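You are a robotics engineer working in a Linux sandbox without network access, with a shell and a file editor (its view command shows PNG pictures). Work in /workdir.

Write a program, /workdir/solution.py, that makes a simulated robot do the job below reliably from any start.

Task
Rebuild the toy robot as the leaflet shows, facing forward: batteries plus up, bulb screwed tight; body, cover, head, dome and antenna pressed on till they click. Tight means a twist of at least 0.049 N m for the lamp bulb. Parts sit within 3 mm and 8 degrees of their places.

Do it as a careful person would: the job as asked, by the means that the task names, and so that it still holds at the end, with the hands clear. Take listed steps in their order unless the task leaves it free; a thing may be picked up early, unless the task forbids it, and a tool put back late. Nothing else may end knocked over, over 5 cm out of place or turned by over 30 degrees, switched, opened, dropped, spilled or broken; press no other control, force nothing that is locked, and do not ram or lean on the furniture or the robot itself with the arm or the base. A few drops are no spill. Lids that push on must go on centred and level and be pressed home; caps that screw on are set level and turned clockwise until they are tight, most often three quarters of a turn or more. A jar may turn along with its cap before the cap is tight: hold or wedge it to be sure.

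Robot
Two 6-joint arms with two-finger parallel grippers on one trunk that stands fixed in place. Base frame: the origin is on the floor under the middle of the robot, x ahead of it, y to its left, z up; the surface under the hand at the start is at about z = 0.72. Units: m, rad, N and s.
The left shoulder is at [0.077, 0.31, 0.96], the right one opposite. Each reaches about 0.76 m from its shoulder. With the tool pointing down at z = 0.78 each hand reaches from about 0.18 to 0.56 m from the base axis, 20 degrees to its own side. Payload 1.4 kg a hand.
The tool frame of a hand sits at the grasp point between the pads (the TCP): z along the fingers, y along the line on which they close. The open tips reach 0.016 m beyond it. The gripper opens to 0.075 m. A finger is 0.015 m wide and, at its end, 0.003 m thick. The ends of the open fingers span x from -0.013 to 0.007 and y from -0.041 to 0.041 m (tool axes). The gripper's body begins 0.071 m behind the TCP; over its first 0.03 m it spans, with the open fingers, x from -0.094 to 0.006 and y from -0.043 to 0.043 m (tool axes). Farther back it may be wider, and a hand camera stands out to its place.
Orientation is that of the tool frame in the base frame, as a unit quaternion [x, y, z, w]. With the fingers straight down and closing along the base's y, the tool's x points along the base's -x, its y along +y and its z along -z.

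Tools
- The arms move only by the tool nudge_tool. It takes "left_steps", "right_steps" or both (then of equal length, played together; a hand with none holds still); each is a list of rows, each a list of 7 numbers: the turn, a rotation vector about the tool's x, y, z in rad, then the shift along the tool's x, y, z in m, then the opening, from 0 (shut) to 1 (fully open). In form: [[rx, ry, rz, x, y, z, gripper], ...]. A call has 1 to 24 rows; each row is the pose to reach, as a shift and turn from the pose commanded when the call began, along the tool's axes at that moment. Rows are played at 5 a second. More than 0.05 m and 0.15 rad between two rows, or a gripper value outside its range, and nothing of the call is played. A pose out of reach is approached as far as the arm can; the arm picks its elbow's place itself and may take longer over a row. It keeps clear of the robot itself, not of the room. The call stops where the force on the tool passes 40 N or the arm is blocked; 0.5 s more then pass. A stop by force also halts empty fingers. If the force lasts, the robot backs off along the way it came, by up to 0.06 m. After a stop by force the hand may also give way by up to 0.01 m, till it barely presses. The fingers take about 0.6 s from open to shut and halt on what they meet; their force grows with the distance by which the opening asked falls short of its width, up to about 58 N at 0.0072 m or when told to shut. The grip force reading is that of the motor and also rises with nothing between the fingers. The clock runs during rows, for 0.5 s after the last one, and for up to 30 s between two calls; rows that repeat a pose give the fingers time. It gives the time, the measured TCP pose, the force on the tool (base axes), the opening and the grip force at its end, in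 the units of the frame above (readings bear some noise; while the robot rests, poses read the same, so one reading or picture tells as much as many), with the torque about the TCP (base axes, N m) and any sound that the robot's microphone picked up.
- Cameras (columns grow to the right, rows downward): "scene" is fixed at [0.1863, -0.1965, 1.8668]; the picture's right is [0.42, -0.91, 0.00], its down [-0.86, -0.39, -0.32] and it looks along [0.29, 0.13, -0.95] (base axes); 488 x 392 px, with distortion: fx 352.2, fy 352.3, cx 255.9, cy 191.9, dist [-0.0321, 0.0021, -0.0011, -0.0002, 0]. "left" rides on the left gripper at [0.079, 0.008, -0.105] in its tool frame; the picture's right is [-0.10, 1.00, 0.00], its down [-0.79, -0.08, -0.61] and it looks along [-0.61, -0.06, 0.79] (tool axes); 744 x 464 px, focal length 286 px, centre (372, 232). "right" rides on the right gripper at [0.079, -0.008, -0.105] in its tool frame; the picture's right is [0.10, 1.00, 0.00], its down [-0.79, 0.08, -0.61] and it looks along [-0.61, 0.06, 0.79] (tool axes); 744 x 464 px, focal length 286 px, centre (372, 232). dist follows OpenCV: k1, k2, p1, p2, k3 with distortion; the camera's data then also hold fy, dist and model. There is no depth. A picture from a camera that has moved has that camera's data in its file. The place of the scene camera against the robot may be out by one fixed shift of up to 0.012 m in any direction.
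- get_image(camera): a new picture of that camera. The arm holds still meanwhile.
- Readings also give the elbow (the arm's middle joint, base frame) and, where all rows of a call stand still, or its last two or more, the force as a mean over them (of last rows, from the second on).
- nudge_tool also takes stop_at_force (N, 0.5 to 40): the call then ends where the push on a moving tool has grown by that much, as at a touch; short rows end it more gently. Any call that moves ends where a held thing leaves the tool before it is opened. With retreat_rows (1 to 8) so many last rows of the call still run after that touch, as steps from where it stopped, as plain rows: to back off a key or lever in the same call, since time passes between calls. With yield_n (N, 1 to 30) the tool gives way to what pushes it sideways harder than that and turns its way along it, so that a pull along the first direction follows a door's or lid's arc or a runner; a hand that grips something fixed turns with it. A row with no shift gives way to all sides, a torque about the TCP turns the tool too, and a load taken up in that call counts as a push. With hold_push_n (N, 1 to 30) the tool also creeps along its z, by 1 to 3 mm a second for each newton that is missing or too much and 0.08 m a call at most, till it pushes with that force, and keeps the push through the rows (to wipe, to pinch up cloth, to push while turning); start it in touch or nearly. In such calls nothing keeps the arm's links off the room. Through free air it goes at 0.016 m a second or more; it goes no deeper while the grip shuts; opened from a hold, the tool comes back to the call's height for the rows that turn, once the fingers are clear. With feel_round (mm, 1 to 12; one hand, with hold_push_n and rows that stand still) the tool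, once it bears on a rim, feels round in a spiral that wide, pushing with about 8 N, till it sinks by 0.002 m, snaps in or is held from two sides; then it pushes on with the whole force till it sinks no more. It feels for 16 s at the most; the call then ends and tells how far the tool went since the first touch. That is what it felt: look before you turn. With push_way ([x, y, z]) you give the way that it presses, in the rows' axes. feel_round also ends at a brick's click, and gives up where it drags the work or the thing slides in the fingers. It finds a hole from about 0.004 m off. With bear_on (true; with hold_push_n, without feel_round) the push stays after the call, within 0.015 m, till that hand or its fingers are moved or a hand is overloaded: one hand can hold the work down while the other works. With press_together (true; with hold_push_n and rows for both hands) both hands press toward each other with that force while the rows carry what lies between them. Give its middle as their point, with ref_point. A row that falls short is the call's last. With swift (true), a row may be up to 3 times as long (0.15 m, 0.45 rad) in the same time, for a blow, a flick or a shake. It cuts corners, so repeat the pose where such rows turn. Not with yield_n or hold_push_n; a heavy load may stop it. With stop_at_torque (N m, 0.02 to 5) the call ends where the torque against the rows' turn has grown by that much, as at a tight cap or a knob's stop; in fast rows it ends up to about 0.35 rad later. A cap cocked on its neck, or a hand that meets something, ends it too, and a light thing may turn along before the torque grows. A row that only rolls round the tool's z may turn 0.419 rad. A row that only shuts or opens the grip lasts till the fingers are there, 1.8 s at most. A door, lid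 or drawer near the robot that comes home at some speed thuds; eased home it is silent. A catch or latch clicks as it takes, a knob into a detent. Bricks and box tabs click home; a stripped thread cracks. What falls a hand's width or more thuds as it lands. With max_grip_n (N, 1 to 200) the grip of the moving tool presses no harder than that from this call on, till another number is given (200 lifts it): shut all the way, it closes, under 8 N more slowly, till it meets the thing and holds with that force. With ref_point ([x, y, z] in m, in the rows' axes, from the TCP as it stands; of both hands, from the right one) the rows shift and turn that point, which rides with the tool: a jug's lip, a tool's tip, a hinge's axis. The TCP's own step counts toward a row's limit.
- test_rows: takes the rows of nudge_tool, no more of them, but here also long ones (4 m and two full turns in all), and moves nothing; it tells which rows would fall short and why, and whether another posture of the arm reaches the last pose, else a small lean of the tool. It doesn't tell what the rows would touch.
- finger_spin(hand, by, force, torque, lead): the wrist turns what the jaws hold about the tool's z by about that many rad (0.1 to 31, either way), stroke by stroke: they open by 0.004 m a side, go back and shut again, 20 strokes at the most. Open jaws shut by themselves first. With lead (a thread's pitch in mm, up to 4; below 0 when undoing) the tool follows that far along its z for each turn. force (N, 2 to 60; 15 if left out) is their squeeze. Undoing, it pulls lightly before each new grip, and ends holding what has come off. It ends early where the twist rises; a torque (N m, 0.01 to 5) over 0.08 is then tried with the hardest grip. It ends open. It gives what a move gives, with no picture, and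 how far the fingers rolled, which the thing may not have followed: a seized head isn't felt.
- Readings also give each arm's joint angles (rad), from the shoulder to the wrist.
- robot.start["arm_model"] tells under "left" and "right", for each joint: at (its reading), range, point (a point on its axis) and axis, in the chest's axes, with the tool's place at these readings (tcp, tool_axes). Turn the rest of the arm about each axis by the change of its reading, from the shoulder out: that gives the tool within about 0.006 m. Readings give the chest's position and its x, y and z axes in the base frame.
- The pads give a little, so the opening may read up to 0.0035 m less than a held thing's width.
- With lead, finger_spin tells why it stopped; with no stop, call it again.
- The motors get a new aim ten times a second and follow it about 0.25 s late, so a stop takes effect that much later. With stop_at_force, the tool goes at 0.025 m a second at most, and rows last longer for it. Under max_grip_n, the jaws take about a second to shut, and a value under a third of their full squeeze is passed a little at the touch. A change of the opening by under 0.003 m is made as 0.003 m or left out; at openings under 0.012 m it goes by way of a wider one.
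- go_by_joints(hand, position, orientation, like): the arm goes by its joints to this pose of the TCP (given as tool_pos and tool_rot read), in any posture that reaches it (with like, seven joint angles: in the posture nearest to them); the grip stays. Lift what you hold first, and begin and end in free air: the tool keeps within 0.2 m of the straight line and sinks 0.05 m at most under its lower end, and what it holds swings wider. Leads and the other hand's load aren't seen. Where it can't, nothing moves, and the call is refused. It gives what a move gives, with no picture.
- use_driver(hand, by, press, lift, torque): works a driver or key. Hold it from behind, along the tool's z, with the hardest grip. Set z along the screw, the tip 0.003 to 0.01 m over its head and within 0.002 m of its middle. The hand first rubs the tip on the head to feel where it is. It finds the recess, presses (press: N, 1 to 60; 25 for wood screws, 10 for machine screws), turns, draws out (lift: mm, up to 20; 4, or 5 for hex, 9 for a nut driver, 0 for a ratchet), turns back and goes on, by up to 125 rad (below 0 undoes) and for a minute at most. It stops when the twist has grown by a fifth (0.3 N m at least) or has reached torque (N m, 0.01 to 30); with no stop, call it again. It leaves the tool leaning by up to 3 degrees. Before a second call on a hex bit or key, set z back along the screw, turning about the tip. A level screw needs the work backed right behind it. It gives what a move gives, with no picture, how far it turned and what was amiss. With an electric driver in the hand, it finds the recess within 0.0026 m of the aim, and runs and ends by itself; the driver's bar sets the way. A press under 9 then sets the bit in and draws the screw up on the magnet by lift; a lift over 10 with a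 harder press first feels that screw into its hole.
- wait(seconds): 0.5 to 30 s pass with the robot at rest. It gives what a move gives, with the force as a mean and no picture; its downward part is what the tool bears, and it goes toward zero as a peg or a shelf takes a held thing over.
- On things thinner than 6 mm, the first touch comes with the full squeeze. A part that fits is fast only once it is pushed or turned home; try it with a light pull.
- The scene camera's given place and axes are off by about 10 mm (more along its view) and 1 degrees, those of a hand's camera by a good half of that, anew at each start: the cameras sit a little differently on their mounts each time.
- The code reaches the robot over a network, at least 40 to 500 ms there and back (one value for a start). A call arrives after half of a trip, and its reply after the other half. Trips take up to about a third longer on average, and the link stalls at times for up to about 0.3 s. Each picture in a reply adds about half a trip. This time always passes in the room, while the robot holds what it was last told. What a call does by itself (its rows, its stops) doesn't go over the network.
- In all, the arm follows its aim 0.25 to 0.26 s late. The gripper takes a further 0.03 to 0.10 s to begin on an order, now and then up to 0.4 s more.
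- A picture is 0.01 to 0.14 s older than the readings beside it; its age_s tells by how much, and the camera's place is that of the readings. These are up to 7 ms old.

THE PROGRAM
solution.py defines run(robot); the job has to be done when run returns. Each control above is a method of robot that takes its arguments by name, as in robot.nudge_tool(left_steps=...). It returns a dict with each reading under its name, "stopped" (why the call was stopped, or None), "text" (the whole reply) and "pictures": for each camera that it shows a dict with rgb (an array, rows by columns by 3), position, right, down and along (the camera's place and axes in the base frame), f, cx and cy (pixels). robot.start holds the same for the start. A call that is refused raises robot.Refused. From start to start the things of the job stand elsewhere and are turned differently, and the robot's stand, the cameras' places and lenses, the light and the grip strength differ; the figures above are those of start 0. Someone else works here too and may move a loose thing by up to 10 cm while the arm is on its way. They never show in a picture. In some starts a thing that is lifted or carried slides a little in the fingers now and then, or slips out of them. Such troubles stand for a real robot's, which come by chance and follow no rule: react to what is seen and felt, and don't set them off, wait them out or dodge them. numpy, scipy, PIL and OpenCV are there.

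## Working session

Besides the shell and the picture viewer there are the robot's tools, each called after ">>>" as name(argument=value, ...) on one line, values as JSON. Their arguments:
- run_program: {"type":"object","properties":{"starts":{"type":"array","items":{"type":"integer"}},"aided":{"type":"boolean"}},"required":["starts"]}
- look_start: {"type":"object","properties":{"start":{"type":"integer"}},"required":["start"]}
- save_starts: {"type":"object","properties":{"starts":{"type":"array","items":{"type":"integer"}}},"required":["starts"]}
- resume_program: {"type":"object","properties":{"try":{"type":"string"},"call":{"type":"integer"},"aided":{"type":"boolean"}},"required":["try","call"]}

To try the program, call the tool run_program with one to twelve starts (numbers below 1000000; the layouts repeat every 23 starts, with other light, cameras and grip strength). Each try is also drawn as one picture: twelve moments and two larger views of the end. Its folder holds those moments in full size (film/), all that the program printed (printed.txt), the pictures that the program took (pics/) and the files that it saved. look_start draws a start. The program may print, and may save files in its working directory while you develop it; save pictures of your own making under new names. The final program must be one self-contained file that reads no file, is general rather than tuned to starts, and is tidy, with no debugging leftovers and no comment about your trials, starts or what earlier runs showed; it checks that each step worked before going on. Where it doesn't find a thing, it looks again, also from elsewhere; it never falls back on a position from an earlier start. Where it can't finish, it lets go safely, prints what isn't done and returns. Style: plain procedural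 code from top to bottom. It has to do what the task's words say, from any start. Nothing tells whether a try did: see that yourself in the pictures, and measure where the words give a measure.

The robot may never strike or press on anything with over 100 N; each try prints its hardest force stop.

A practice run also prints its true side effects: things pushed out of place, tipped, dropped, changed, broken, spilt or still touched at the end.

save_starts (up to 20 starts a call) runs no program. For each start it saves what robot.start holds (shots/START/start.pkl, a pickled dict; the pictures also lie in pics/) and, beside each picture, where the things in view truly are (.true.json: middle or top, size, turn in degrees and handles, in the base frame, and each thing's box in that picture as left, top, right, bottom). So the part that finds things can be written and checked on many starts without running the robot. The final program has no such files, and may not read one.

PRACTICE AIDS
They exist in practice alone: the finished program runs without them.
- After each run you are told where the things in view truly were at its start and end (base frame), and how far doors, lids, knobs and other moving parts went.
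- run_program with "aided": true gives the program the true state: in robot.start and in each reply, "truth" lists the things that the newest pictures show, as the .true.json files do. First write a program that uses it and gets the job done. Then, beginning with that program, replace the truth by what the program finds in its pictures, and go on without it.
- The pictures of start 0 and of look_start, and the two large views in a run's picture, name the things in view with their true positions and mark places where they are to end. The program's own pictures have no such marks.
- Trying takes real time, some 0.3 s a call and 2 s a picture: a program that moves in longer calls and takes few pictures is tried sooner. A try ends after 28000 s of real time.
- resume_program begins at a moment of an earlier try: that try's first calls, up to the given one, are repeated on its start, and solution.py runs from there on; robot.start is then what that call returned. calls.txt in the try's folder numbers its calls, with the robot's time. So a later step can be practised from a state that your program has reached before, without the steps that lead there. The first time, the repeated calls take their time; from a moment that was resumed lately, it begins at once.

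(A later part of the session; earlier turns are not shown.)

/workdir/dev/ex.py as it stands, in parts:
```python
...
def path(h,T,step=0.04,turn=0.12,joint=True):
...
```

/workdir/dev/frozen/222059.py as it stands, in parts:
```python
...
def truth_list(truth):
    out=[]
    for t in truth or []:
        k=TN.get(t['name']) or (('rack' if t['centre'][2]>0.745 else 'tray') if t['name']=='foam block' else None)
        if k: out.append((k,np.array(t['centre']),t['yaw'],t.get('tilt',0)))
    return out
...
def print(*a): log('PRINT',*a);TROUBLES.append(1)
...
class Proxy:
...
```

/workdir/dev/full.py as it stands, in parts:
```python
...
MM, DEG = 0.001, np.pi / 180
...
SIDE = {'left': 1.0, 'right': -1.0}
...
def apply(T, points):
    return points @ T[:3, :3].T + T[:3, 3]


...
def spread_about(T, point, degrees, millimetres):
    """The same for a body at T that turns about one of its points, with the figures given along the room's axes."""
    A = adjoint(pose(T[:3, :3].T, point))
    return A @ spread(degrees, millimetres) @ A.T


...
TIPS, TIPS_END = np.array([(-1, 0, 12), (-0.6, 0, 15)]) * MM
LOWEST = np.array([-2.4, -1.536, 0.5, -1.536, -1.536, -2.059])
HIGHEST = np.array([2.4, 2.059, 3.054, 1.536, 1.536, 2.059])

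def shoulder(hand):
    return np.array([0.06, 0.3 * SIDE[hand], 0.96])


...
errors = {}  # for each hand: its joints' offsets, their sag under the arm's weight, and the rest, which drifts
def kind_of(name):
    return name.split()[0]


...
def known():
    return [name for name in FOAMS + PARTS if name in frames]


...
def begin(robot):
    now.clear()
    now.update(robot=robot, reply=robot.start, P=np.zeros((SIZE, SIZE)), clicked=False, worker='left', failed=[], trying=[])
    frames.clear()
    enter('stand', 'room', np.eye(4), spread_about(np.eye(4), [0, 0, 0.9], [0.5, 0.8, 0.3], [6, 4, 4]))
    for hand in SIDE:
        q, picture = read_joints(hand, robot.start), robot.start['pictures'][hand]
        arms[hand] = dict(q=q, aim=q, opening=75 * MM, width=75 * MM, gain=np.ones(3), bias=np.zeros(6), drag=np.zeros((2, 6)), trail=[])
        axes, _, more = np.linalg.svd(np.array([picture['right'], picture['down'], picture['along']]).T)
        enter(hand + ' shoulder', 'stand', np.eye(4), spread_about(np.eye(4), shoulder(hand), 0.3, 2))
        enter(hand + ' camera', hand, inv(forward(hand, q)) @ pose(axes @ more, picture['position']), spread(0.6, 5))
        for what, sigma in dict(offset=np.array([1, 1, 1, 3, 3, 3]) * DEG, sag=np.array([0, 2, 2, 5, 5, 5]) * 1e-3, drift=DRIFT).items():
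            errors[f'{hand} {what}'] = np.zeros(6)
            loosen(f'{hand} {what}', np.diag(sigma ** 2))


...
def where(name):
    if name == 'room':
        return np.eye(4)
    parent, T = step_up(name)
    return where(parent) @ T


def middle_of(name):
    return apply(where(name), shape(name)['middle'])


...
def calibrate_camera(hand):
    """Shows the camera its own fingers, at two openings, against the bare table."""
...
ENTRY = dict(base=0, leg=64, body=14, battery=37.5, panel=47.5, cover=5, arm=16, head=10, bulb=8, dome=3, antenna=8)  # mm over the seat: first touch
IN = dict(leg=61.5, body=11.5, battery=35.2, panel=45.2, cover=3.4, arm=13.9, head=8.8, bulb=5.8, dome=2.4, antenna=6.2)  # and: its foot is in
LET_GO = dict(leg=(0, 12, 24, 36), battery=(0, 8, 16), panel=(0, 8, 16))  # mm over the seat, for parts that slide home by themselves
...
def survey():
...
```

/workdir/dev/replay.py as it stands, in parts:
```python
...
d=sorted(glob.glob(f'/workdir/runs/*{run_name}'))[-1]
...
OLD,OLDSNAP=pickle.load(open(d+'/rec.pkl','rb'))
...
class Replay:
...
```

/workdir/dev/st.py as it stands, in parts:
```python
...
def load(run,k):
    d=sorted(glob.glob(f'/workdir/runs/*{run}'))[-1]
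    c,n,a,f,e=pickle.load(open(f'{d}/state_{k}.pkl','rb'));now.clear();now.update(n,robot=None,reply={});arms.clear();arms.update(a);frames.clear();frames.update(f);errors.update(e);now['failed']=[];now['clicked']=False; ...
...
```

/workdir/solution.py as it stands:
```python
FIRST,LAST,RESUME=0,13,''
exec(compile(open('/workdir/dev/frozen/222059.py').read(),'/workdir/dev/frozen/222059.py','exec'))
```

View /workdir/runs/024_start51/film.png

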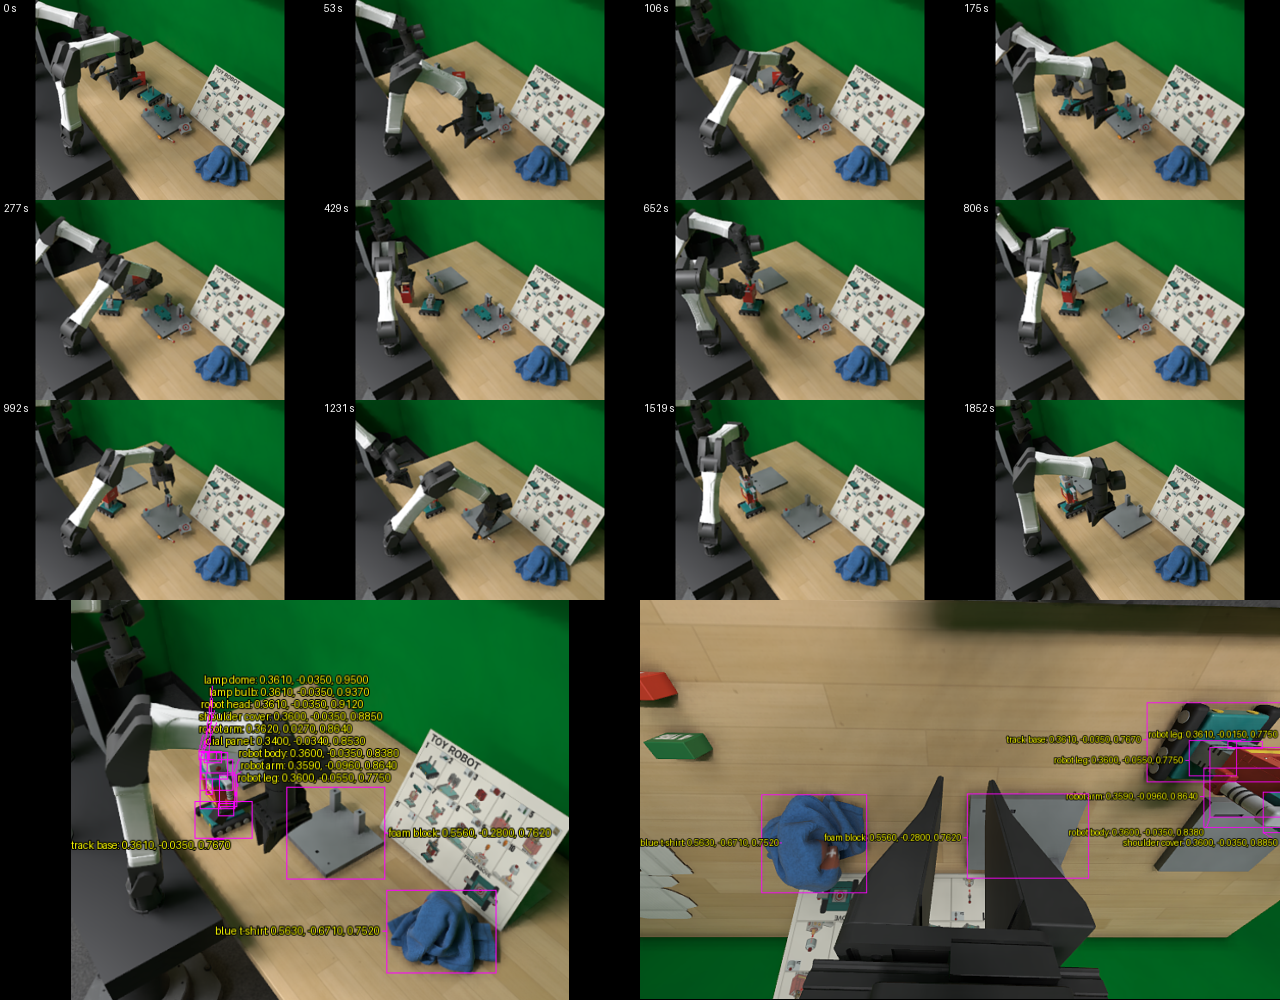

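```bash
cd /workdir; cat src/g_sight.py
```

```text
# ---------------------------------------------------------------- Seeing where things are

UP, X, Y = (0, 0), 0, 1
WAYS = dict(  # how each kind of thing may lie: an axis, and the degrees by which it is turned about that
    rack=[UP], tray=[UP], base=[UP], body=[(X, 90), (Y, 90), (Y, -90), UP, (X, -90)], cover=[UP, (X, 90), (X, -90)],
    head=[UP, (X, 90), (X, -90), (Y, 90), (Y, -90), (X, 180)], arm=[UP, (X, 90), (X, -90), (Y, 90)],
    panel=[UP, (X, 90), (X, -90)], leg=[UP, (X, 90), (Y, 90)], battery=[UP, (X, 90)], dome=[UP, (X, 90), (X, 137), (X, 180)],
    bulb=[UP, (X, 90)], antenna=[(X, 90)])
TELLS = [  # a colour that gives a kind away, the least and most of it that shows (square mm), and the score that a fit must reach
    ('base', 'teal', 2500, 12000, 0.62), ('body', 'red', 1500, 10000, 0.62), ('cover', 'teal', 1500, 9000, 0.6), ('head', 'red', 25, 800, 0.61),
    ('arm', 'red', 50, 900, 0.63), ('panel', 'cream', 400, 3500, 0.55), ('leg', 'stripe', 50, 1200, 0.65), ('battery', 'green', 80, 800, 0.65),
    ('dome', 'red', 60, 330, 0.62), ('dome', 'glass', 500, 2500, 0.63), ('bulb', 'orange', 70, 450, 0.5), ('antenna', 'red', 40, 220, 0.56)]
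BERTHS = [  # where a kind is kept on its foam (mm)
    ('cover', 'rack', (-30, -3, 16)), ('arm', 'rack', (-75, 65, 21)), ('arm', 'rack', (30, 65, 21)), ('panel', 'tray', (52, -65, 3.5))]
ROUND = ('battery', 'bulb', 'dome', 'antenna')
FOUND, SURE = 0.62, 0.75


def lying(kind, way):
    """The pose of a thing that lies in this way on the ground, with its middle over the origin."""
    R, model = turn(way[0], way[1] * DEG), model_of(kind)
    return shift(-np.r_[apply(R, model['middle'])[:2], apply(R, model['corners'])[:, 2].min()]) @ R


def headings(kind, way, step):
    whole = step if kind in ROUND and way[1] % 180 == 0 else 180 if kind == 'leg' else 360
    return turn(2, np.arange(0, whole, step) * DEG)


@functools.cache
def lookalikes(kind):
    """The turns of a thing that change its looks only in details."""
    cube = [pose(R, np.zeros(3)) for R in np.round(Rotation.create_group('O').as_matrix())]
    turns = dict(head=cube, body=[R for R in cube if R[1, 1]], leg=[turn(2, np.pi / 2)], battery=[turn(0, np.pi)],
                 bulb=[turn(0, np.pi)], rack=[], tray=[], dome=[], antenna=[]).get(kind, [turn(2, np.pi)])
    centre = shift(dict(head=(0, 0, 0.02), body=(0, 0, 0.035), arm=(0.0223, 0, 0)).get(kind, model_of(kind)['middle'] * [0, 0, 1]))
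    return [centre @ R @ inv(centre) for R in turns if angle_of(R) > 0.1]


def evidence(found):
    return (found['score'] - 0.4) * found['shown']


def weigh_rivals(view, name, found, others, rivals):
    """Tries a fit's lookalikes, given as pairs of turn and lag. Gives the best fit and, if that is the same, the rivals still in the race."""
    prior = adjoint(shift(shape(name)['middle'])) @ spread(4, 4) @ adjoint(shift(-shape(name)['middle']))
    fits = [fit(view, shape(name), found['pose'] @ S, prior, others) for S in [np.eye(4)] + [S for S, _ in rivals]]
    lags = [lag + evidence(fits[0]) - evidence(other) for (_, lag), other in zip(rivals, fits[1:])]
    if min(lags, default=0) < -1:
        return fits[1 + np.argmin(lags)], None
    return found, [(S, lag) for (S, _), lag in zip(rivals, lags) if lag < 5 + 0.15 * evidence(fits[0])]


def screens_for(eye, name, point, radius):
    """The grippers and the things that may hide a ball from a camera's pose."""
    screens = [(gripper_screens(round(arms[hand]['width'] / MM)), inv(where(hand)) @ eye, 1 * MM) for hand in SIDE]
    ray = point - eye[:3, 3]
    for other in known():
        to = middle_of(other) - eye[:3, 3]
        nearest = np.clip(to @ ray / (ray @ ray), 0, 1) * ray
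        if other != name and np.linalg.norm(to - nearest) < radius + shape(other)['radius']:
            screens.append((shape(other)['screens'], inv(where(other)) @ eye, -0.7 * MM))
    return screens


def believe(view, model, T, J, found, coarseness=0.25):
    """Hands a fit to the filter. However many edges it rests on, it is good only to a part of a pixel."""
    point = apply(found['pose'], model['middle'])
    pixel, ray = coarseness * point[2] / view['f'], unit(apply(inv(found['pose']), np.zeros(3)) - model['middle'])
    A = adjoint(shift(model['middle']))
    floor = np.diag([model['radius'] ** -2] * 3 + [1.0] * 3)
    floor[3:, 3:] += np.outer(ray, ray) * (point[2] / model['radius']) ** 2
    soften = np.linalg.inv(np.eye(6) + found['information'] @ A @ floor @ A.T * pixel ** 2) * ramp(found['score'], 0.3, 0.8) ** 2
    learn(J, soften @ found['information'], soften @ (found['pull'] + found['information'] @ untwist(inv(T) @ found['pose'])))


def fit_near(view, model, T, prior, others):
    """Fits a model that is expected at T, sliding it into place first where that is in doubt."""
    A = adjoint(shift(-model['middle']))
    about = A @ prior @ A.T
    scale = view['f'] / apply(T, model['middle'])[2]
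    aside = scale * np.sqrt(np.trace((T[:3, :3] @ about[3:, 3:] @ T[:3, :3].T)[:2, :2]))
    turned = scale * model['radius'] * np.sqrt(np.trace(about[:3, :3]) / 6)
    starts = [T] * int(aside < 4) + [start for _, start in slide(view, model, T, 3 * aside + 4, others, 2) if aside > 1.5]
    widths = [width for width in (6, 4) if width < 2 * turned] + [2.5, 1.4, 0.8]
    return max((fit(view, model, start, prior, others, T, widths) for start in starts or [T]), key=lambda found: found['score'])


def might_move(name):
    """What has moved if a thing is not in its place, and by what covariance. A part that is home goes with the whole toy."""
    frame = frames[name]
    if frame['on'] != 'room' and frame.get('home'):
        return might_move(frame['on'])
    flat = np.array([0.02, 0.02, 1]) if frame['resting'] else np.ones(3)
    return name, spread_about(where(name), shape(name)['middle'], 5 * flat, 5 * flat[[2, 2, 0]])


def screens_round(hand, name):
    return screens_for(where(hand + ' camera'), name, middle_of(name), shape(name)['radius'])


def sight(view, hand, name):
    """Corrects a thing's place by a picture. Gives how well it showed, or None if too little of it is in view."""
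    model, frame = shape(name), frames[name]
    T, J = relative(hand + ' camera', name)
    if apply(T, model['middle'])[2] < 0.04:
        return None
    others = screens_round(hand, name)
    shown = outline(view, model, T, others)[2].sum()
    if shown < 9 or shown < 0.25 * outline(view | dict(centre=view['size'] * 5, size=view['size'] * 10), model, T)[2].sum():
        return None
    prior = J @ now['P'] @ J.T + spread(0.1, 0.1)
    found = fit_near(view, model, T, prior, others)
    if frame['on'] != 'room' and not frame.get('home'):
        found['score'] = found['edges']
    elif found['score'] < SURE and (shown > 50 or not frame.get('home')):
        mover, moved = might_move(name)
        second = fit_near(view, model, T, prior + J[:, SPAN[mover]] @ moved @ J[:, SPAN[mover]].T, others)
        if second['score'] > max(FOUND, found['score'] + max(0.07, 3 / shown)) and second['shown'] > 0.7 * shown:
            found = second
            loosen(mover, moved * max(1, angle_of(inv(T) @ found['pose']) / (8 * DEG)) ** 2)
    frame['misses'] = (frame['misses'] + 1) * (found['score'] < 0.45)
    frame['trust'] = 0 if frame['misses'] else max(frame['trust'], quality(found))
    frame['best'] = max(frame['best'], frame['trust'])
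    if frame['misses']:
        return found['score']
    if frame.get('rivals') and 'step' not in frame:
        found, frame['rivals'] = weigh_rivals(view, name, found, others, frame['rivals'])
        if frame['rivals'] is None:
            adopt(view, hand, name, found, frame['on'])
            return found['score']
    believe(view, model, T, J, found)
    rest_on_ground(name)
    return found['score']


def try_poses(name, views, poses):
    """Tries other poses of a thing against the pictures of one or both hands at once, and goes on with one that suits them clearly better."""
    model, before, results = shape(name), beliefs(), []
    screens = {hand: screens_for(where(hand + ' camera'), name, middle_of(name), 2.5 * model['radius']) for hand in views}
    eyes = {hand: inv(where(hand + ' camera')) @ where(frames[name]['on']) for hand in views}
    rough = [sum(score for hand, view in views.items() for score, _ in slide(view, model, eyes[hand] @ T, 4, screens[hand])) for T in poses]
    for k in [None, *np.argsort(rough)[::-1][:4 + len(poses) // 150]]:
        go_back_to(*before)
        if k is not None:
            put(name, poses[k])
            loosen(name, play_in_jaws(name, 5, 2.5) if frames[name]['on'] in SIDE else spread(0.7, [0.4, 0.4, 1.5]))
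        fits, P = {}, now['P'].copy()
        for widths in [(4, 2.5, 1.4)] * (k is not None) + [(2.5, 1.4, 0.8), (1.4, 0.8)]:
            now['P'] = P.copy()
            for hand, view in views.items():
                T, J = relative(hand + ' camera', name)
                fits[hand] = fit(view, model, T, J @ now['P'] @ J.T + spread(0.1, 0.1), screens[hand], None, widths)
                if fits[hand]['shown']:
                    believe(view, model, T, J, fits[hand] | dict(score=SURE))
        weights = np.minimum([found['shown'] for found in fits.values()], 60)
        score = weights @ [found['edges'] for found in fits.values()] / (weights.sum() + 4)
        results.append((score + 0.05, before) if k is None else (score, (P, *beliefs()[1:])))
    go_back_to(*max(results, key=lambda result: result[0])[1])


def other_poses(name, far):
    """Where a part may have got to, by a little or by much: between the pads if it is held, else along the way into its seat."""
    frame = frames[name]
    if frame['on'] not in SIDE:
        return seat_of(frame['step']) @ rise(np.arange(0, ENTRY[kind_of(name)] + 2 if far else 9, 2) * MM)
    points = [TIPS + (x, 0, z) for x in np.array([-3.5, 0, 3.5]) * MM for z in np.array([-3.5, 0, 3.5]) * MM]
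    if far:
        skin = apply(frame['pose'], shape(name)['skin'][:, :3])
        faces = skin[np.abs(np.abs(skin[:, 1]) - frame['width'] / 2) < 2.5 * MM] * [1, 0, 1]
        points += list(np.unique(np.round(faces / 0.006), axis=0) * 0.006)
    angles = np.arange(-180, 180, 12) if far else np.array([-7, 0, 7])
    return [shift(TIPS) @ R @ shift(-point) @ frame['pose'] for R in turn(1, angles * DEG) for point in points[::len(points) // 70 + 1]]


def sight_part(name, views, doubted=False):
    """Corrects the pose of a part that is held or has just been put in, searching ever wider if need be. Gives how well it showed at best."""
    for far in (None, False, True)[doubted:]:
        if far is not None:
            try_poses(name, views, other_poses(name, far))
        before = beliefs()
        scores = [score for hand, view in views.items() for score in [sight(view, hand, name)] if score is not None]
        if not scores or far or (min(scores) > 0.66 if far is None else max(scores) > 0.6):
            break
        go_back_to(*before)
    frames[name]['misses'] = int(max(scores, default=1) < 0.5)
    return max(scores, default=0.0)


def ground_under(points):
    """The height of the table or of the foam under each point."""
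    height = np.full(len(points), TABLE)
    for foam in set(FOAMS) & set(frames):
        height[(np.abs(apply(inv(where(foam)), points)[:, :2]) < [0.1, 0.095]).all(1)] = TABLE + 0.016
    return height


def is_sunk(name):
    """Whether a thing may be standing in a hole of a foam, or on a post."""
    return kind_of(name) in ('battery', 'panel', 'bulb', 'arm') and where(name)[2, 2] > 0.9 and ground_under(middle_of(name)[None])[0] > TABLE


def rest_on_ground(name):
    """Once a thing is seen to lie flat on the table or on foam, tells the filter that it does so exactly."""
    frame, kind, T = frames[name], kind_of(name), where(name)
    if frame['on'] != 'room' or frame['resting'] or is_sunk(name):
        return
    middle, corners = middle_of(name), apply(T, shape(name)['corners'])
    ground = np.full(1, TABLE) if name in FOAMS else ground_under(corners + 0.004 * unit(corners - middle))
    for way in WAYS[kind]:
        flat = lying(kind, way)
        up = flat[2, :3] if kind not in ROUND else np.r_[np.linalg.norm(flat[2, :2]) * unit(T[2, :2]), flat[2, 2]]
        tilt = np.cross(T[:3, :3] @ up, [0, 0, 1])
        height = ground[0] + apply(flat, shape(name)['middle'])[2]
        if np.ptp(ground) == 0 and T[2, :3] @ up > np.cos(8 * DEG) and abs(height - middle[2]) < (0.03 if name in FOAMS else 0.008):
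            wanted = shift([*middle[:2], height]) @ twist([*tilt, 0, 0, 0]) @ shift(-middle) @ T
            slack = 3 if kind in ROUND and way != UP else 0.15
            assume('room', name, wanted, shape(name)['middle'], [slack, slack, 1e3], [1e4, 1e4, 0.4])
            frame['resting'] = True


def ray_point(view, eye, pixel, height):
    """Where a pixel's ray meets a height, and at what depth."""
    ray = eye[:3, :3] @ np.r_[(pixel - view['centre']) / view['f'], 1]
    depth = (height - eye[2, 3]) / min(ray[2], -1e-6)
    return eye[:3, 3] + depth * ray, depth


def loose_patches(view, hand, colour, least, most):
    """The pixels in the middle of those patches of a colour on the table that no known thing accounts for."""
    eye, mask = where(hand + ' camera'), (view['colours'][COLOURS.index(colour)] > 128).astype(np.uint8)
    plain = colour in ('stripe', 'glass', 'cream')
    covers = [(gripper_screens(round(arms[h]['width'] / MM)), where(h)) for h in SIDE if plain or h == hand]
    covers += [(shape(name)['screens'], where(name)) for name in known() if ('step' in frames[name] or not frames[name]['misses'])
               and (colour == 'glass' if name in FOAMS else plain or COLOURS.index(colour) in shape(name)['skin'][:, 6])]
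    covers += [(shape('shop')['screens'], now['shop'])] if 'shop' in now else []
    for screens, T in covers:
        for corners in screens['corners']:
            corners = apply(inv(eye) @ T, corners)
            if corners[:, 2].min() > 0.01:
                ring = cv2.convexHull(np.round(project(view, corners)).astype(np.int32))
                cv2.polylines(cv2.fillConvexPoly(mask, ring, 0), [ring], True, 0, 7)
    mask = cv2.morphologyEx(mask, cv2.MORPH_OPEN if colour == 'glass' else cv2.MORPH_CLOSE, np.ones((13 if colour == 'stripe' else 5,) * 2, np.uint8))
    _, _, boxes, pixels = cv2.connectedComponentsWithStats(mask)
    patches = []
    for area, pixel in sorted(zip(boxes[1:, 4], pixels[1:]), key=lambda patch: -patch[0])[:40]:
        point, depth = ray_point(view, eye, pixel, TABLE + 0.025)
        area *= (depth / view['f'] / MM) ** 2 * depth / np.linalg.norm(point - eye[:3, 3])
        if least < area < most and 0.19 < point[0] < 0.78 and abs(point[1]) < 0.68 and depth < 0.45:
            patches.append(pixel)
    return patches[:5]


def search(view, hand, name, colour, pixel, least):
    """The best fit of a thing, lying in any of its ways, that puts one of its colours on a pixel; None if none is good."""
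    kind, model, eye = kind_of(name), shape(name), where(hand + ' camera')
    point, depth = ray_point(view, eye, pixel, TABLE + 0.025)
    others = screens_for(eye, name, point, 1.5 * model['radius'])
    size = model['radius'] * view['f'] / depth
    telling, tries = model['skin'][model['skin'][:, 6] == COLOURS.index(colour)], []
    for way in WAYS[kind]:
        for T in rise(TABLE + 0.008 * (kind != 'base')) @ headings(kind, way, 15) @ lying(kind, way):
            facing = np.maximum(telling[:, 3:6] @ T[:3, :3].T @ unit(eye[:3, 3] - point), 0) + 1e-6
            spot = apply(T, facing @ telling[:, :3] / facing.sum())
            tries += slide(view, model, inv(eye) @ shift(ray_point(view, eye, pixel, spot[2])[0] - spot) @ T, 0.55 * size + 4, others[:2])
    tries = sorted(tries, key=lambda pair: -pair[0])[:5]
    tries += [(1, inv(eye) @ where(foam) @ shift(np.multiply(berth, MM))) for kept, foam, berth in BERTHS if kept == kind and foam in frames]
    fits, centre = [], shift(model['middle'])
    for score, T in tries:
        for step in (14 * DEG, 14 * DEG, 7 * DEG) * (kind in ('head', 'body', 'dome')):
            turns = [T @ centre @ turn(axis, s * step) @ inv(centre) for axis in range(3) for s in BOTH]
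            score, T = max([(score, T)] + [pair for U in turns for pair in slide(view, model, U, 6, others[:2])], key=lambda pair: pair[0])
        prior = spread_about(eye @ T, model['middle'], 8, 12)
        found = fit(view, model, T, prior, others, None, [w for w in (6, 4) if w < size / 10] + [2.5, 2, 1.4, 0.8])
        points, colours, _ = skin_points(view, model, found['pose'], others, None)
        off = np.linalg.norm(project(view, apply(found['pose'], points[colours == COLOURS.index(colour)])) - pixel, axis=1)
        fits += [found] * int(off.min(initial=1e3) < 0.45 * size and quality(found) > least)
    return max(fits, key=evidence, default=None)


def search_round(view, hand, name):
    """The best fit of a thing that lies as it did, but has been shifted or turned on the table; None if none is good."""
    model, eye, middle, tries = shape(name), where(hand + ' camera'), middle_of(name), []
    lowest = apply(where(name), model['corners'])[:, 2].min()
    others = screens_for(eye, name, middle, 0.15)
    for x, y in itertools.product(np.arange(-3, 4) * 0.033, repeat=2):
        point = middle + [x, y, 0]
        point[2] += ground_under(point[None])[0] - lowest if name not in FOAMS else 0
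        depth = apply(inv(eye), point)[2]
        for R in turn(2, np.array([0, -20, 20]) * DEG)[:(1 if kind_of(name) in ('battery', 'dome') else 3) * (0.05 < depth < 0.4)]:
            tries += slide(view, model, inv(eye) @ shift(point) @ R @ shift(-middle) @ where(name), 0.022 * view['f'] / depth, others)
    fits = [fit(view, model, T, spread_about(eye @ T, model['middle'], [4, 4, 12], 10), others, None, (4, 2.5, 2, 1.4, 0.8))
            for _, T in sorted(tries, key=lambda pair: -pair[0])[:4]]
    return max([found for found in fits if quality(found) > 0.68], key=evidence, default=None)


def quality(found):
    return found['score'] * found['shown'] / (found['shown'] + 3)


def adopt(view, hand, name, found, parent='room'):
    """Takes a thing that a search has found into the filter."""
    eye, rivals = where(hand + ' camera'), [(S, 0) for S in lookalikes(kind_of(name))]
    others = screens_for(eye, name, apply(eye @ found['pose'], shape(name)['middle']), shape(name)['radius'])
    found, left = weigh_rivals(view, name, found, others, rivals)
    enter(name, 'room', eye @ found['pose'], spread_about(eye @ found['pose'], shape(name)['middle'], 15, 40))
    frames[name].update(rivals=rivals if left is None else left, trust=quality(found), best=quality(found))
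    believe(view, shape(name), *relative(hand + ' camera', name), found)
    move_onto(parent, name)
    rest_on_ground(name)
    if name == 'rack':
        now.setdefault('shop', where(name))


def credible(name, found, hand):
    """Whether a fit lies where nothing else is known to be and, unless it is very good, not far from where the thing was once clearly seen."""
    middle = apply(where(hand + ' camera') @ found['pose'], shape(name)['middle'])
    firm = [other for other in known() if other != name and ('step' in frames[other] or trust_in(other) > 0.7)]
    strayed = frames.get(name, {}).get('best', 0) > 0.7 and np.linalg.norm(middle - middle_of(name)) > 0.13
    return all(np.linalg.norm(middle - middle_of(other)) > 0.013 for other in firm) and (quality(found) > 0.7 or not strayed)


def loose(kind):
    return [name for name in riding('room') if kind_of(name) == kind and 'step' not in frames[name]]


def spot_things(view, hand):
    """Searches a picture for all that is missing, the large things first."""
    for name in riding('room'):
        found = frames[name]['misses'] and frames[name]['best'] > 0.65 and 'step' not in frames[name] and search_round(view, hand, name)
        if found and credible(name, found, hand):
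            adopt(view, hand, name, found)
    for kind, colour, least, most, score in TELLS:
        names = [name for name in PARTS if kind_of(name) == kind and (name not in frames or name in loose(kind))]
        for pixel in loose_patches(view, hand, colour, least, most) if names else []:
            name = min(names, key=trust_in)
            found = trust_in(name) < 0.72 and search(view, hand, name, colour, pixel, max(score, trust_in(name) + 0.02))
            if found and credible(name, found, hand):
                adopt(view, hand, name, found)
        for name, foam, berth in [(name, foam, berth) for kept, foam, berth in BERTHS for name in names if kept == kind]:
            if not trust_in(foam) and trust_in(name) and where(name)[2, 2] > 0.9:
                eye, T = where(hand + ' camera'), where(name) @ shift(np.multiply(berth, -MM))
                others = screens_for(eye, foam, T[:3, 3], shape(foam)['radius'])
                found = fit_near(view, shape(foam), inv(eye) @ T, spread_about(T, np.multiply(berth, MM), 4, 6), others)
                if found['score'] > 0.7 and found['shown'] > 35:
                    adopt(view, hand, foam, found)
                    frames[name]['pose'] = where(foam) @ shift(np.multiply(berth, MM))
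                    disturb(name, 4, 6)
                    sight(view, hand, name)


def trust_in(name):
    """How well a thing has shown at best; nought if it has not been found, or was not where it should have shown."""
    return frames[name]['trust'] if name in frames else 0


def take_view(hand):
    picture = now['robot'].get_image(camera=hand)['pictures'][hand]
    gain = wood_balance(picture['rgb'])
    arms[hand]['gain'] = arms[hand]['gain'] if gain is None else gain
    return make_view(picture, arms[hand]['gain'])


def look(hand, names=None):
    """Takes a picture and corrects these things' places by it, or all places, and searches it for what is missing."""
    view = take_view(hand)
    scores = {name: sight(view, hand, name) or 0.0 for name in names or known() if name in frames}
    if names is None or 0 < scores[names[0]] < 0.45:
        spot_things(view, hand)
    return scores


def sight_fingers(view, hand):
    """Finds from the fingers in its picture how a camera sits on its hand."""
    model = finger_model(arms[hand]['width'] / MM)
    T, J = relative(hand + ' camera', hand)
    prior = J @ now['P'] @ J.T + spread(0.1, 0.1)
    starts = [pair for depth in np.arange(-15, 16, 5) * MM for pair in slide(view, model, rise(depth) @ T, 70)]
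    fits = [fit(view, model, start, prior, (), T, (4, 2.5, 1.4, 0.8)) for start in [T] + [s for _, s in sorted(starts, key=lambda pair: -pair[0])[:3]]]
    found = max(fits, key=lambda f: f['edges'])
    if found['edges'] > 0.6:
        believe(view, model, T, J, found, 1.0)
    return found['edges'] > 0.6


def viewpoints(hand, points, distance, tilt, across):
    """Joint angles, the best first, for a camera to see these points from about this far and this many degrees off the vertical."""
    target, other = points.mean(0), OTHER[hand]
    grid = np.meshgrid(np.arange(-180, 180, 15), np.arange(10, 81, 10), np.array([0.88, 1, 1.15, 1.35, 1.6, 2]) * distance)
    azimuth, slope, far = (values.ravel() for values in grid)
    gaze = shift(target) @ turn(2, azimuth * DEG) @ turn(1, np.pi - slope * DEG) @ rise(-far)
    screens = [(shape(name)['screens'], inv(where(name))) for name in known() if np.linalg.norm(middle_of(name) - target) < 0.25]
    screens += [(gripper_screens(round(arms[other]['width'] / MM)), inv(where(other)))] * bool(riding(other))
    unseen = [np.any([hidden(some, apply(T, point), apply(T, gaze[:, :3, 3]), -1.5 * MM) for some, T in screens] + [far < 0], 0) for point in points]
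    cost = 2.5 * np.mean(unseen, 0) + ((slope - tilt) / 35) ** 2 + 2 * np.abs(np.log(far / distance))
    cost += 0 if across is None else 2 * (gaze[:, :3, 2] @ unit(across)) ** 2
    roll, aside = (values.ravel() for values in np.meshgrid(np.arange(-90, 91, 22.5), (-30, 0, 30)))
    eyes = gaze[:, None] @ (turn(2, (roll + 90) * DEG) @ turn(1, aside * DEG) @ turn(0, -23 * DEG))
    q = joints_for(hand, eyes.reshape(-1, 4, 4) @ inv(frames[hand + ' camera']['pose']))
    cost = (cost[:, None] + (roll / 200) ** 2 + (aside / 70) ** 2).ravel() + 0.7 * travel_of(q, arms[hand]['q'])
    return q[leeway(q) > 0.08][np.argsort(cost[leeway(q) > 0.08])]


def aim_camera(hand, points, distance, tilt, across=None, beside=None):
    """Takes a camera to a viewpoint, looking across a given way if it can and clear of the other arm at the joint angles beside it."""
    choices = viewpoints(hand, points, distance, tilt, across)
    for _ in range(12):
        clear = []
        while len(choices) and not np.any(clear):
            choices = choices[len(clear):]
            q = choices[:80]
            gaps = [gap_to_arm(OTHER[hand], other, all_balls(hand, q)) for other in beside or []] + [gap_at(hand, q, False)] if len(q) else [[]]
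            clear = np.min(gaps, 0) > 0.018
        if not np.any(clear):
            break
        choices = choices[np.argmax(clear):]
        try:
            return go(hand, choices[0], beside=beside)
        except RuntimeError:
            choices = choices[travel_of(choices, choices[0]) > 0.07]
    raise RuntimeError(f'the {hand} camera has no view of the place')


def calibrate_camera(hand):
    """Shows the camera its own fingers, at two openings, against the bare table."""
    for place in ([0.31, 0.43, 0.87], [0.29, 0.33, 0.87], [0.33, 0.5, 0.87]):
        go(hand, backward(hand, shift(np.multiply(place, [1, SIDE[hand], 1])) @ DOWN))
        seen = []
        for opening in (75, 30):
            set_jaws(hand, opening * MM)
            seen.append(sight_fingers(take_view(hand), hand))
        set_jaws(hand, 75 * MM)
        if all(seen):
            return
    raise RuntimeError(f'the {hand} camera does not show its fingers')


def lookouts(hand, swings):
    """Joint angles from which a camera sees the middle, the far and the near part of the table, at these swings of the arm."""
    poses = []
    for out, height, lean in ((0.45, 0.90, 18), (0.53, 0.89, 32), (0.33, 0.91, 6)):
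        poses += [shift(shoulder(hand) * [1, 1, 0]) @ turn(2, swing * DEG) @ shift([out, 0, height]) @ turn(1, -lean * DEG) @ DOWN for swing in swings]
        swings = swings[::-1]
    return joints_for(hand, np.array(poses))
```

```bash
cd /workdir; cat dev/replay.py; cat dev/fake.py | head -30; cat dev/mk.sh; cat build.py
```

```text
"""usage: replay.py RUN STEP [UNTIL] : replays one step on the recorded replies, in step with the pictures"""
import sys,glob,re,os
run_name,k=sys.argv[1],int(sys.argv[2]);UNTIL=int(sys.argv[3]) if len(sys.argv)>3 else 10**6
d=sorted(glob.glob(f'/workdir/runs/*{run_name}'))[-1]
exec(compile(open(os.environ.get('FULL','/workdir/dev/full.py')).read(),'/workdir/dev/full.py','exec'));exec(open('/workdir/dev/tools.py').read())
os.makedirs('/workdir/tmp/rp',exist_ok=True);os.chdir('/workdir/tmp/rp')
FIRST=LAST=k;RESUME=None
exec(open('/workdir/dev/harness.py').read())
LOG=sys.stdout;save=lambda tag:None
OLD,OLDSNAP=pickle.load(open(d+'/rec.pkl','rb'))
TEXTS={int(m[1]):m[2] for m in (re.match(r'\[(\d+) \d+s\] *TEXT \w+ (.*)',l) for l in open(d+'/log.txt')) if m}
pcalls=[r[0] for r in OLD if r[1]=='get_image'];files=sorted(glob.glob(d+'/pics/*.png'),key=lambda f:int(os.path.basename(f).split('_')[0]))[-len(pcalls):]
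class Done(BaseException): pass
class Replay:
    class Refused(Exception): pass
    def __init__(s,c): s.i=[r[0] for r in OLD].index(c+1);s.start=OLD[s.i-1][3]|dict(text='');s.last=s.start
    def give(s):
        r=OLD[s.i];s.i+=1;CALLS[0]=r[0]-1
        if r[0]>UNTIL: raise Done
        return r[3]|dict(text=TEXTS.get(r[0],''))
    def test_rows(s,**k):
        if OLD[s.i][1]=='test_rows': return s.give()
        CALLS[0]-=1;return dict(text='')
    def nudge_tool(s,**k):
        while OLD[s.i][1]=='test_rows': s.i+=1
        if OLD[s.i][1]=='get_image': CALLS[0]-=1;return s.last|dict(text='',stopped=None)
        s.last=s.give();return s.last
    go_by_joints=nudge_tool
    def get_image(s,camera):
        while OLD[s.i][1]!='get_image':
            r=s.give()
            if OLD[s.i-1][1]!='test_rows': s.last=r;take_in(r)
        if OLD[s.i][2]['camera']!=camera: builtins.print('DIVERGED');raise Done
        c=OLD[s.i][0];r=s.give();v=OLDSNAP[c][1] if c in OLDSNAP else next(x[1] for x in OLDSNAP.values() if x[0]==camera)
        rgb=np.ascontiguousarray(cv2.imread(files[pcalls.index(c)])[:,:,::-1])
        return r|dict(pictures={camera:dict(rgb=rgb,f=v['f'],cx=v['centre'][0]+.5,cy=v['centre'][1]+.5)})
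c0=pickle.load(open(f'{d}/state_{k}.pkl','rb'))[0]
restore(Proxy(Replay(c0)),f'{d}/state_{k}.pkl')
if os.environ.get('EXTRA'): exec(open('/workdir/'+os.environ['EXTRA']).read())
try: do_step(STEPS[k])
except Done: pass
pickle.dump((REC,SNAP),open('rec.pkl','wb'))
"""a perfect robot for logic tests"""
import numpy as np,pickle
class Fake:
    class Refused(Exception): pass
    def __init__(s,G,start):
        s.G=G; s.start=pickle.load(open(f'/workdir/shots/{start}/start.pkl','rb')); s.n=0; s.rows=0; s.pics=0
        s.q={h:G['read_joints'](h,s.start) for h in G['SIDE']}; s.C={h:G['forward'](h,s.q[h]) for h in s.q}; s.w={h:0.075 for h in s.q}
    def reply(s):
        r=dict(stopped=None,text='',t=0); s.n+=1
        for h,q in s.q.items():
            g=-s.G['SIDE'][h]
            r[h+'_joint angles']=[g*q[0],q[1],0,q[2],q[3],g*q[4]+np.pi/2,g*q[5]]; r[h+'_tool_pos']=s.G['forward'](h,q)[:3,3]; r[h+'_gripper_width']=s.w[h]
        return r
    def nudge_tool(s,**k):
        G=s.G
        for h in s.q:
            if h+'_steps' in k:
                rows=np.array(k[h+'_steps']); assert len(rows)<=24; s.rows+=len(rows)
                P=[np.eye(4)]+[G['twist'](r[:6]) for r in rows]
                for a,b in zip(P,P[1:]): assert np.linalg.norm((G['inv'](a)@b)[:3,3])<0.05 and G['angle_of'](G['inv'](a)@b)<0.15
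                s.C[h]=s.C[h]@P[-1]; s.q[h]=G['backward'](h,s.C[h]); s.w[h]=rows[-1,6]*0.075
        return s.reply()
    def go_by_joints(s,hand,position,orientation):
        s.C[hand]=s.G['pose'](s.G['Rotation'].from_quat(orientation).as_matrix(),position); return s.reply()
    def get_image(s,camera):
        s.pics+=1
        print(camera,np.round(s.G['where'](camera+' camera')[:3,3],3),np.round(s.G['where'](camera+' camera')[:3,2],2),np.round(s.q[camera],2),s.rows)
        return dict(pictures={camera:s.start['pictures'][camera]})
# usage: mk.sh FIRST LAST [state file]   -> dev solution.py (frozen copy of the code)
cd /workdir; python build.py; n=$(date +%H%M%S); mkdir -p dev/frozen; cat dev/full.py dev/tools.py dev/harness.py $EXTRA > dev/frozen/$n.py
echo "FIRST,LAST,RESUME=$1,$2,'$3'
exec(compile(open('/workdir/dev/frozen/$n.py').read(),'/workdir/dev/frozen/$n.py','exec'))" > solution.py
python -m py_compile dev/frozen/$n.py
import glob,sys
src=''.join(open(f).read() for f in sorted(glob.glob('/workdir/src/*.py')))
open('/workdir/dev/full.py','w').write(src)
if len(sys.argv)>1 and sys.argv[1]=='final': open('/workdir/solution.py','w').write(src)
```

>>> save_starts(starts=[51,59,60,67])

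```text
shots/51: start.pkl, pics/000_scene.true.json, pics/000_right.true.json, pics/000_left.true.json
shots/59: start.pkl, pics/000_scene.true.json, pics/000_right.true.json, pics/000_left.true.json
shots/60: start.pkl, pics/000_scene.true.json, pics/000_right.true.json, pics/000_left.true.json
shots/67: start.pkl, pics/000_scene.true.json, pics/000_right.true.json, pics/000_left.true.json
```

```bash
cd /workdir; export OMP_NUM_THREADS=1 OPENBLAS_NUM_THREADS=1; python build.py; cp dev/full.py tmp/full_old.py; cat > tmp/e1.py <<'E'
import sys;sys.path.insert(0,'/workdir/dev');from ed import *
sub('d',"spread_about(np.eye(4), [0, 0, 0.9], [0.5, 0.8, 0.3], [6, 4, 4]))","spread_about(np.eye(4), [0, 0, 0.9], [0.5, 0.8, 0], [0, 0, 4]))")
sub('h',"body=11.5,","body=12.3,")
sub('a',"LOWEST = np.array([-2.4,","LOWEST = np.array([-1.32,")
sub('a',"HIGHEST = np.array([2.4,","HIGHEST = np.array([1.32,")
E
python tmp/e1.py; python build.py
python - <<'E'
s=open('/workdir/dev/replay.py').read()
s=s.split("c0=pickle.load")[0].replace("s.i=[r[0] for r in OLD].index(c+1);s.start=OLD[s.i-1][3]|dict(text='')","s.i=0;s.start=pickle.load(open('/workdir/shots/%s/start.pkl'%d.split('start')[-1],'rb'))")
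s+='''
LOG=open('log.txt','w')
begin(Proxy(Replay(0)))
for h in SIDE: calibrate_camera(h)
survey()
T={}
for r in OLD[:CALLS[0]]:
    for t in truth_list(r[3].get('truth')): T[t[0],tuple(np.round(t[1],2))]=t
E=[]
for n in known():
    c=[t for t in T.values() if t[0]==kind_of(n)]
    if c: E.append(middle_of(n)-min(c,key=lambda t:np.linalg.norm(t[1]-middle_of(n)))[1])
E=np.array(E)*1e3;np.set_printoptions(precision=1,suppress=True,linewidth=170)
builtins.print(run_name,len(known()),'mean',np.median(E,0),'sd',E.std(0),[(apply(where(h+' shoulder'),shoulder(h))-shoulder(h))/MM for h in SIDE],[errors[h+' offset']/DEG for h in SIDE])
'''
open('/workdir/dev/resurvey.py','w').write(s)
E
ls shots | tr '\n' ' '
```

```text
0 1 10 11 12 13 14 15 16 17 18 19 2 20 21 22 3 4 5 51 59 6 60 67 7 8 9 
```

```bash
cd /workdir; export OMP_NUM_THREADS=1 OPENBLAS_NUM_THREADS=1; (for s in 51 59 60 67; do FULL=/workdir/tmp/full_old.py python dev/resurvey.py 024_start$s 0 2>&1 | tail -1; done > tmp/o1.txt) & (for s in 51 59 60 67; do python dev/resurvey.py 024_start$s 0 2>&1| tail -1; done > tmp/o2.txt); wait; cat tmp/o1.txt; echo; cat tmp/o2.txt
```

```text
024_start51 16 mean [-48.8 -15.4  -0.2] sd [8.  1.9 0.5] [array([-55.1,   0. ,  -4.8]), array([-50.1,  -0.1,  -2.1])] [array([-1.4, -1.2, -0.2, -4.8,  0.9,  1.4]), array([-1.9,  0.4, -0.1,  1.2,  0.4,  4.5])]
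024_start59 16 mean [12.8 25.7 -0.1] sd [7.2 4.5 2.9] [array([ 3. , 15. , -3.1]), array([ 2.8, 12.2, -1.6])] [array([ 2.4, -0.8,  1.3, -0.1,  3.1, -2.4]), array([ 1.3, -0.1,  0. , -2.7,  0.2,  0.5])]
024_start60 16 mean [-15.5 -10.2   0.4] sd [1.7 0.5 0.6] [array([-2.9, -8.9, -0.4]), array([-17. ,  -9.2,  -0.8])] [array([ 1.5, -0.3,  0.5,  2.8,  2.1, -2.2]), array([ 1.1, -0.5,  0. , -0.7,  1.5,  0.9])]
024_start67 16 mean [-15.5  -0.4   0.2] sd [2.5 0.7 0.6] [array([-2.6, -3.7, -0.5]), array([-14.3,  -1. ,  -1.9])] [array([ 0.8,  0.1,  0.6,  2.8, -0.5, -2.4]), array([ 1.1, -0.5,  0.4, -1. ,  1.2, -1.9])]

024_start51 15 mean [ -5.2 -25.2  -1.5] sd [13.   6.4  4.1] [array([-2.7,  0.5,  0.6]), array([0.1, 0.5, 4.3])] [array([-2.3, -1.4,  0.5, -5.8,  0.8,  1.2]), array([-0.,  0.,  0.,  0.,  0.,  0.])]
024_start59 16 mean [10.2 15.  -0.2] sd [7.2 4.5 2.8] [array([ 0.4,  4. , -2.7]), array([-0.3,  1. , -1.4])] [array([ 2.6, -0.9,  1.4, -0.2,  3.1, -2.4]), array([ 1.5, -0. , -0. , -2.8,  0.2,  0.5])]
024_start60 16 mean [-7.1 -1.5  0.5] sd [2.8 0.6 0.6] [array([ 3.3, -1.8, -0.1]), array([-6.6, -2. , -0.7])] [array([ 1.2, -0.2,  0.5,  2.8,  2.1, -2.3]), array([ 0.6, -0.7,  0.2, -0.6,  1.5,  0.8])]
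024_start67 16 mean [-8.6  2.7 -0.1] sd [3.5 0.8 0.8] [array([ 1.8, -2.1, -0.7]), array([-5.1, -0.7, -5.3])] [array([ 0.5,  0. ,  0.6,  2.9, -0.4, -2.4]), array([ 1.1, -1.3,  0.4, -0.3,  1.5, -1.9])]
```

```bash
cd /workdir; export OMP_NUM_THREADS=1 OPENBLAS_NUM_THREADS=1; python dev/resurvey.py 024_start51 0 2>&1| tail -1; cut -c1-200 tmp/rp/log.txt | head -50; echo; head -50 runs/024_start51/log.txt | cut -c1-200 | grep -v TEXT
```

```text
024_start51 15 mean [ -5.2 -25.2  -1.5] sd [13.   6.4  4.1] [array([-2.7,  0.5,  0.6]), array([0.1, 0.5, 4.3])] [array([-2.3, -1.4,  0.5, -5.8,  0.8,  1.2]), array([-0.,  0.,  0.,  0.,  0.,  0.])]
[1 0s] TEXT test_rows every row is in reach
[8 10s] TEXT test_rows every row is in reach
[14 19s] survey 
[15 19s]  TEXT test_rows every row is in reach
[17 23s]  adopt: body q0.85 rivals 0 est [643, 59, 741] y149 t90 true [607, 66, 762] y149 t90
[17 23s]  adopt: panel q0.61 rivals 0 est [525, 80, 738] y-90 t4 true [492, 84, 754] y-90 t0
[17 23s]  adopt: panel q0.63 rivals 0 est [737, 327, 722] y-179 t90 true [492, 84, 754] y-90 t0
[17 23s]  adopt: leg 1 q0.83 rivals 0 est [604, 266, 723] y18 t1 true [571, 273, 745] y18 t0
[17 23s]  adopt: battery 1 q0.68 rivals 0 est [527, 148, 727] y-6 t0 true [492, 156, 748] y-90 t0
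[17 23s]  look: l 
[18 23s]  TEXT test_rows every row is in reach
[20 29s]  adopt: base q0.86 rivals 1 est [613, -91, 749] y-83 t0 true [591, -85, 767] y-83 t0
[20 29s]  adopt: cover q0.73 rivals 1 est [573, -254, 735] y-91 t0 true [553, -250, 751] y-90 t0
[20 29s]  adopt: rack q0.83 rivals 0 est [567, -282, 761] y-91 t0 true [555, -280, 762] y-90 t0
[20 29s]  adopt: panel q0.76 rivals 0 est [514, 74, 742] y-92 t5 true [492, 84, 754] y-90 t0
[20 29s]  adopt: tray q0.89 rivals 0 est [573, 123, 725] y-91 t0 true [557, 137, 728] y-90 t0
[20 29s]  adopt: dome q0.71 rivals 0 est [499, -224, 743] y23 t0 true [484, -198, 755] y3 t0
[20 29s]  adopt: bulb q0.63 rivals 1 est [459, -369, 725] y3 t92 true [450, -362, 727] y-179 t90
[20 29s]  look: l leg 1=0.91 body=0.89 battery 1=0.79 panel=0.53
[21 29s]  TEXT test_rows every row is in reach
[23 36s]  adopt: head q0.76 rivals 23 est [578, -436, 745] y-17 t25 true [576, -409, 749] y-15 t25
[23 36s]  adopt: arm 1 q0.74 rivals 1 est [629, -242, 775] y-94 t1 true [620, -215, 779] y-90 t2
[23 36s]  adopt: arm 2 q0.68 rivals 1 est [627, -349, 775] y-92 t2 true [620, -320, 779] y-90 t2
[23 36s]  look: l rack=0.80 base=0.87 body=0.66 cover=0.75 dome=0.86
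[24 36s]  TEXT test_rows every row is in reach
[26 43s]  look: l body=0.78
[27 43s]  TEXT test_rows every row is in reach
[29 47s]  adopt: leg 2 q0.84 rivals 0 est [491, 278, 745] y28 t0 true [477, 300, 745] y31 t0
[29 47s]  adopt: battery 2 q0.69 rivals 0 est [508, 222, 737] y0 t1 true [491, 246, 744] y167 t0
[29 47s]  look: l rack=0.77 tray=0.85 base=0.83 leg 1=0.78 battery 1=0.69 panel=0.86 cover=0.85 arm 1=0.73
[30 47s]  TEXT test_rows every row is in reach
[32 52s]  look: l rack=0.87 tray=0.90 base=0.83 leg 1=0.86 leg 2=0.86 body=0.67 battery 1=0.72 battery 2=0.78 panel=0.82 bulb=0.67
[33 52s]  TEXT test_rows every row is in reach
[35 57s]  TEXT test_rows every row is in reach

[14 19s] survey 
[17 23s]  adopt: body q0.85 rivals 0 est [641, 60, 741] y149 t90 true [607, 66, 762] y149 t90
[17 23s]  adopt: panel q0.62 rivals 0 est [524, 79, 737] y-90 t4 true [492, 84, 754] y-90 t0
[17 23s]  adopt: tray q0.82 rivals 0 est [527, 131, 726] y-90 t0 true [557, 137, 728] y-90 t0
[17 23s]  adopt: leg 1 q0.83 rivals 0 est [538, 269, 745] y17 t0 true [571, 273, 745] y18 t0
[17 23s]  adopt: battery 1 q0.77 rivals 0 est [463, 150, 742] y-6 t3 true [492, 156, 748] y-90 t0
[17 23s]  look: l 
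[20 29s]  adopt: base q0.86 rivals 1 est [546, -94, 767] y-84 t0 true [591, -85, 767] y-83 t0
[20 29s]  adopt: cover q0.73 rivals 1 est [504, -259, 750] y-92 t1 true [553, -250, 751] y-90 t0
[20 29s]  adopt: rack q0.84 rivals 0 est [505, -289, 762] y-92 t0 true [555, -280, 762] y-90 t0
[20 29s]  adopt: dome q0.70 rivals 0 est [440, -216, 748] y-17 t10 true [484, -198, 755] y3 t0
[20 29s]  adopt: bulb q0.63 rivals 1 est [400, -369, 726] y3 t92 true [450, -362, 727] y-179 t90
[20 29s]  look: l tray=0.90 leg 1=0.87 body=0.51 battery 1=0.79 panel=0.87
[23 36s]  adopt: head q0.76 rivals 23 est [525, -430, 746] y-17 t25 true [576, -409, 749] y-15 t25
[23 36s]  adopt: arm 1 q0.72 rivals 1 est [575, -233, 778] y-95 t2 true [620, -215, 779] y-90 t2
[23 36s]  adopt: arm 2 q0.66 rivals 1 est [573, -343, 777] y-92 t2 true [620, -320, 779] y-90 t2
[23 36s]  look: l rack=0.82 base=0.87 body=0.66 cover=0.74 dome=0.83
[26 43s]  look: l body=0.75
[29 47s]  adopt: leg 2 q0.84 rivals 0 est [443, 291, 745] y29 t0 true [477, 300, 745] y31 t0
[29 47s]  adopt: battery 2 q0.70 rivals 0 est [455, 236, 744] y0 t0 true [491, 246, 744] y167 t0
[29 47s]  look: l rack=0.80 tray=0.88 base=0.83 leg 1=0.79 body=0.85 battery 1=0.73 panel=0.86 cover=0.85 arm 1=0.73
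[32 52s]  look: l rack=0.88 tray=0.87 base=0.83 leg 1=0.86 leg 2=0.86 body=0.65 battery 1=0.71 battery 2=0.78 panel=0.82 bulb=0.71
[37 62s]  look: r rack=0.54 cover=0.80 arm 1=0.82 arm 2=0.85 head=0.82
[40 66s]  adopt: body q0.92 rivals 0 est [565, 50, 761] y147 t90 true [607, 66, 762] y149 t90
[40 66s]  look: r rack=0.85 tray=0.71 base=0.83 body=0.27 cover=0.84 arm 1=0.84 arm 2=0.81 head=0.86 dome=0.84
[43 70s]  look: r rack=0.92 base=0.88 body=0.90 arm 1=0.86 arm 2=0.89
[46 75s]  look: r arm 2=0.83
[49 79s]  adopt: antenna q0.67 rivals 0 est [427, -424, 726] y11 t90 true [487, -410, 726] y102 t90
[49 79s]  look: r rack=0.91 base=0.84 cover=0.81 arm 1=0.83 head=0.80 bulb=0.72 dome=0.84
[52 83s]  look: r rack=0.91 tray=0.87 base=0.82 leg 1=0.75 body=0.93 battery 1=0.75 panel=0.82 cover=0.83 arm 1=0.83 head=0.82 bulb=0.75 dome=0.77 antenna=0.70
[54 88s] ======== STEP 0 ('base', 'room', (0, 0, 0), 0)
[54 88s] locate 
[54 88s]  inspect base
```

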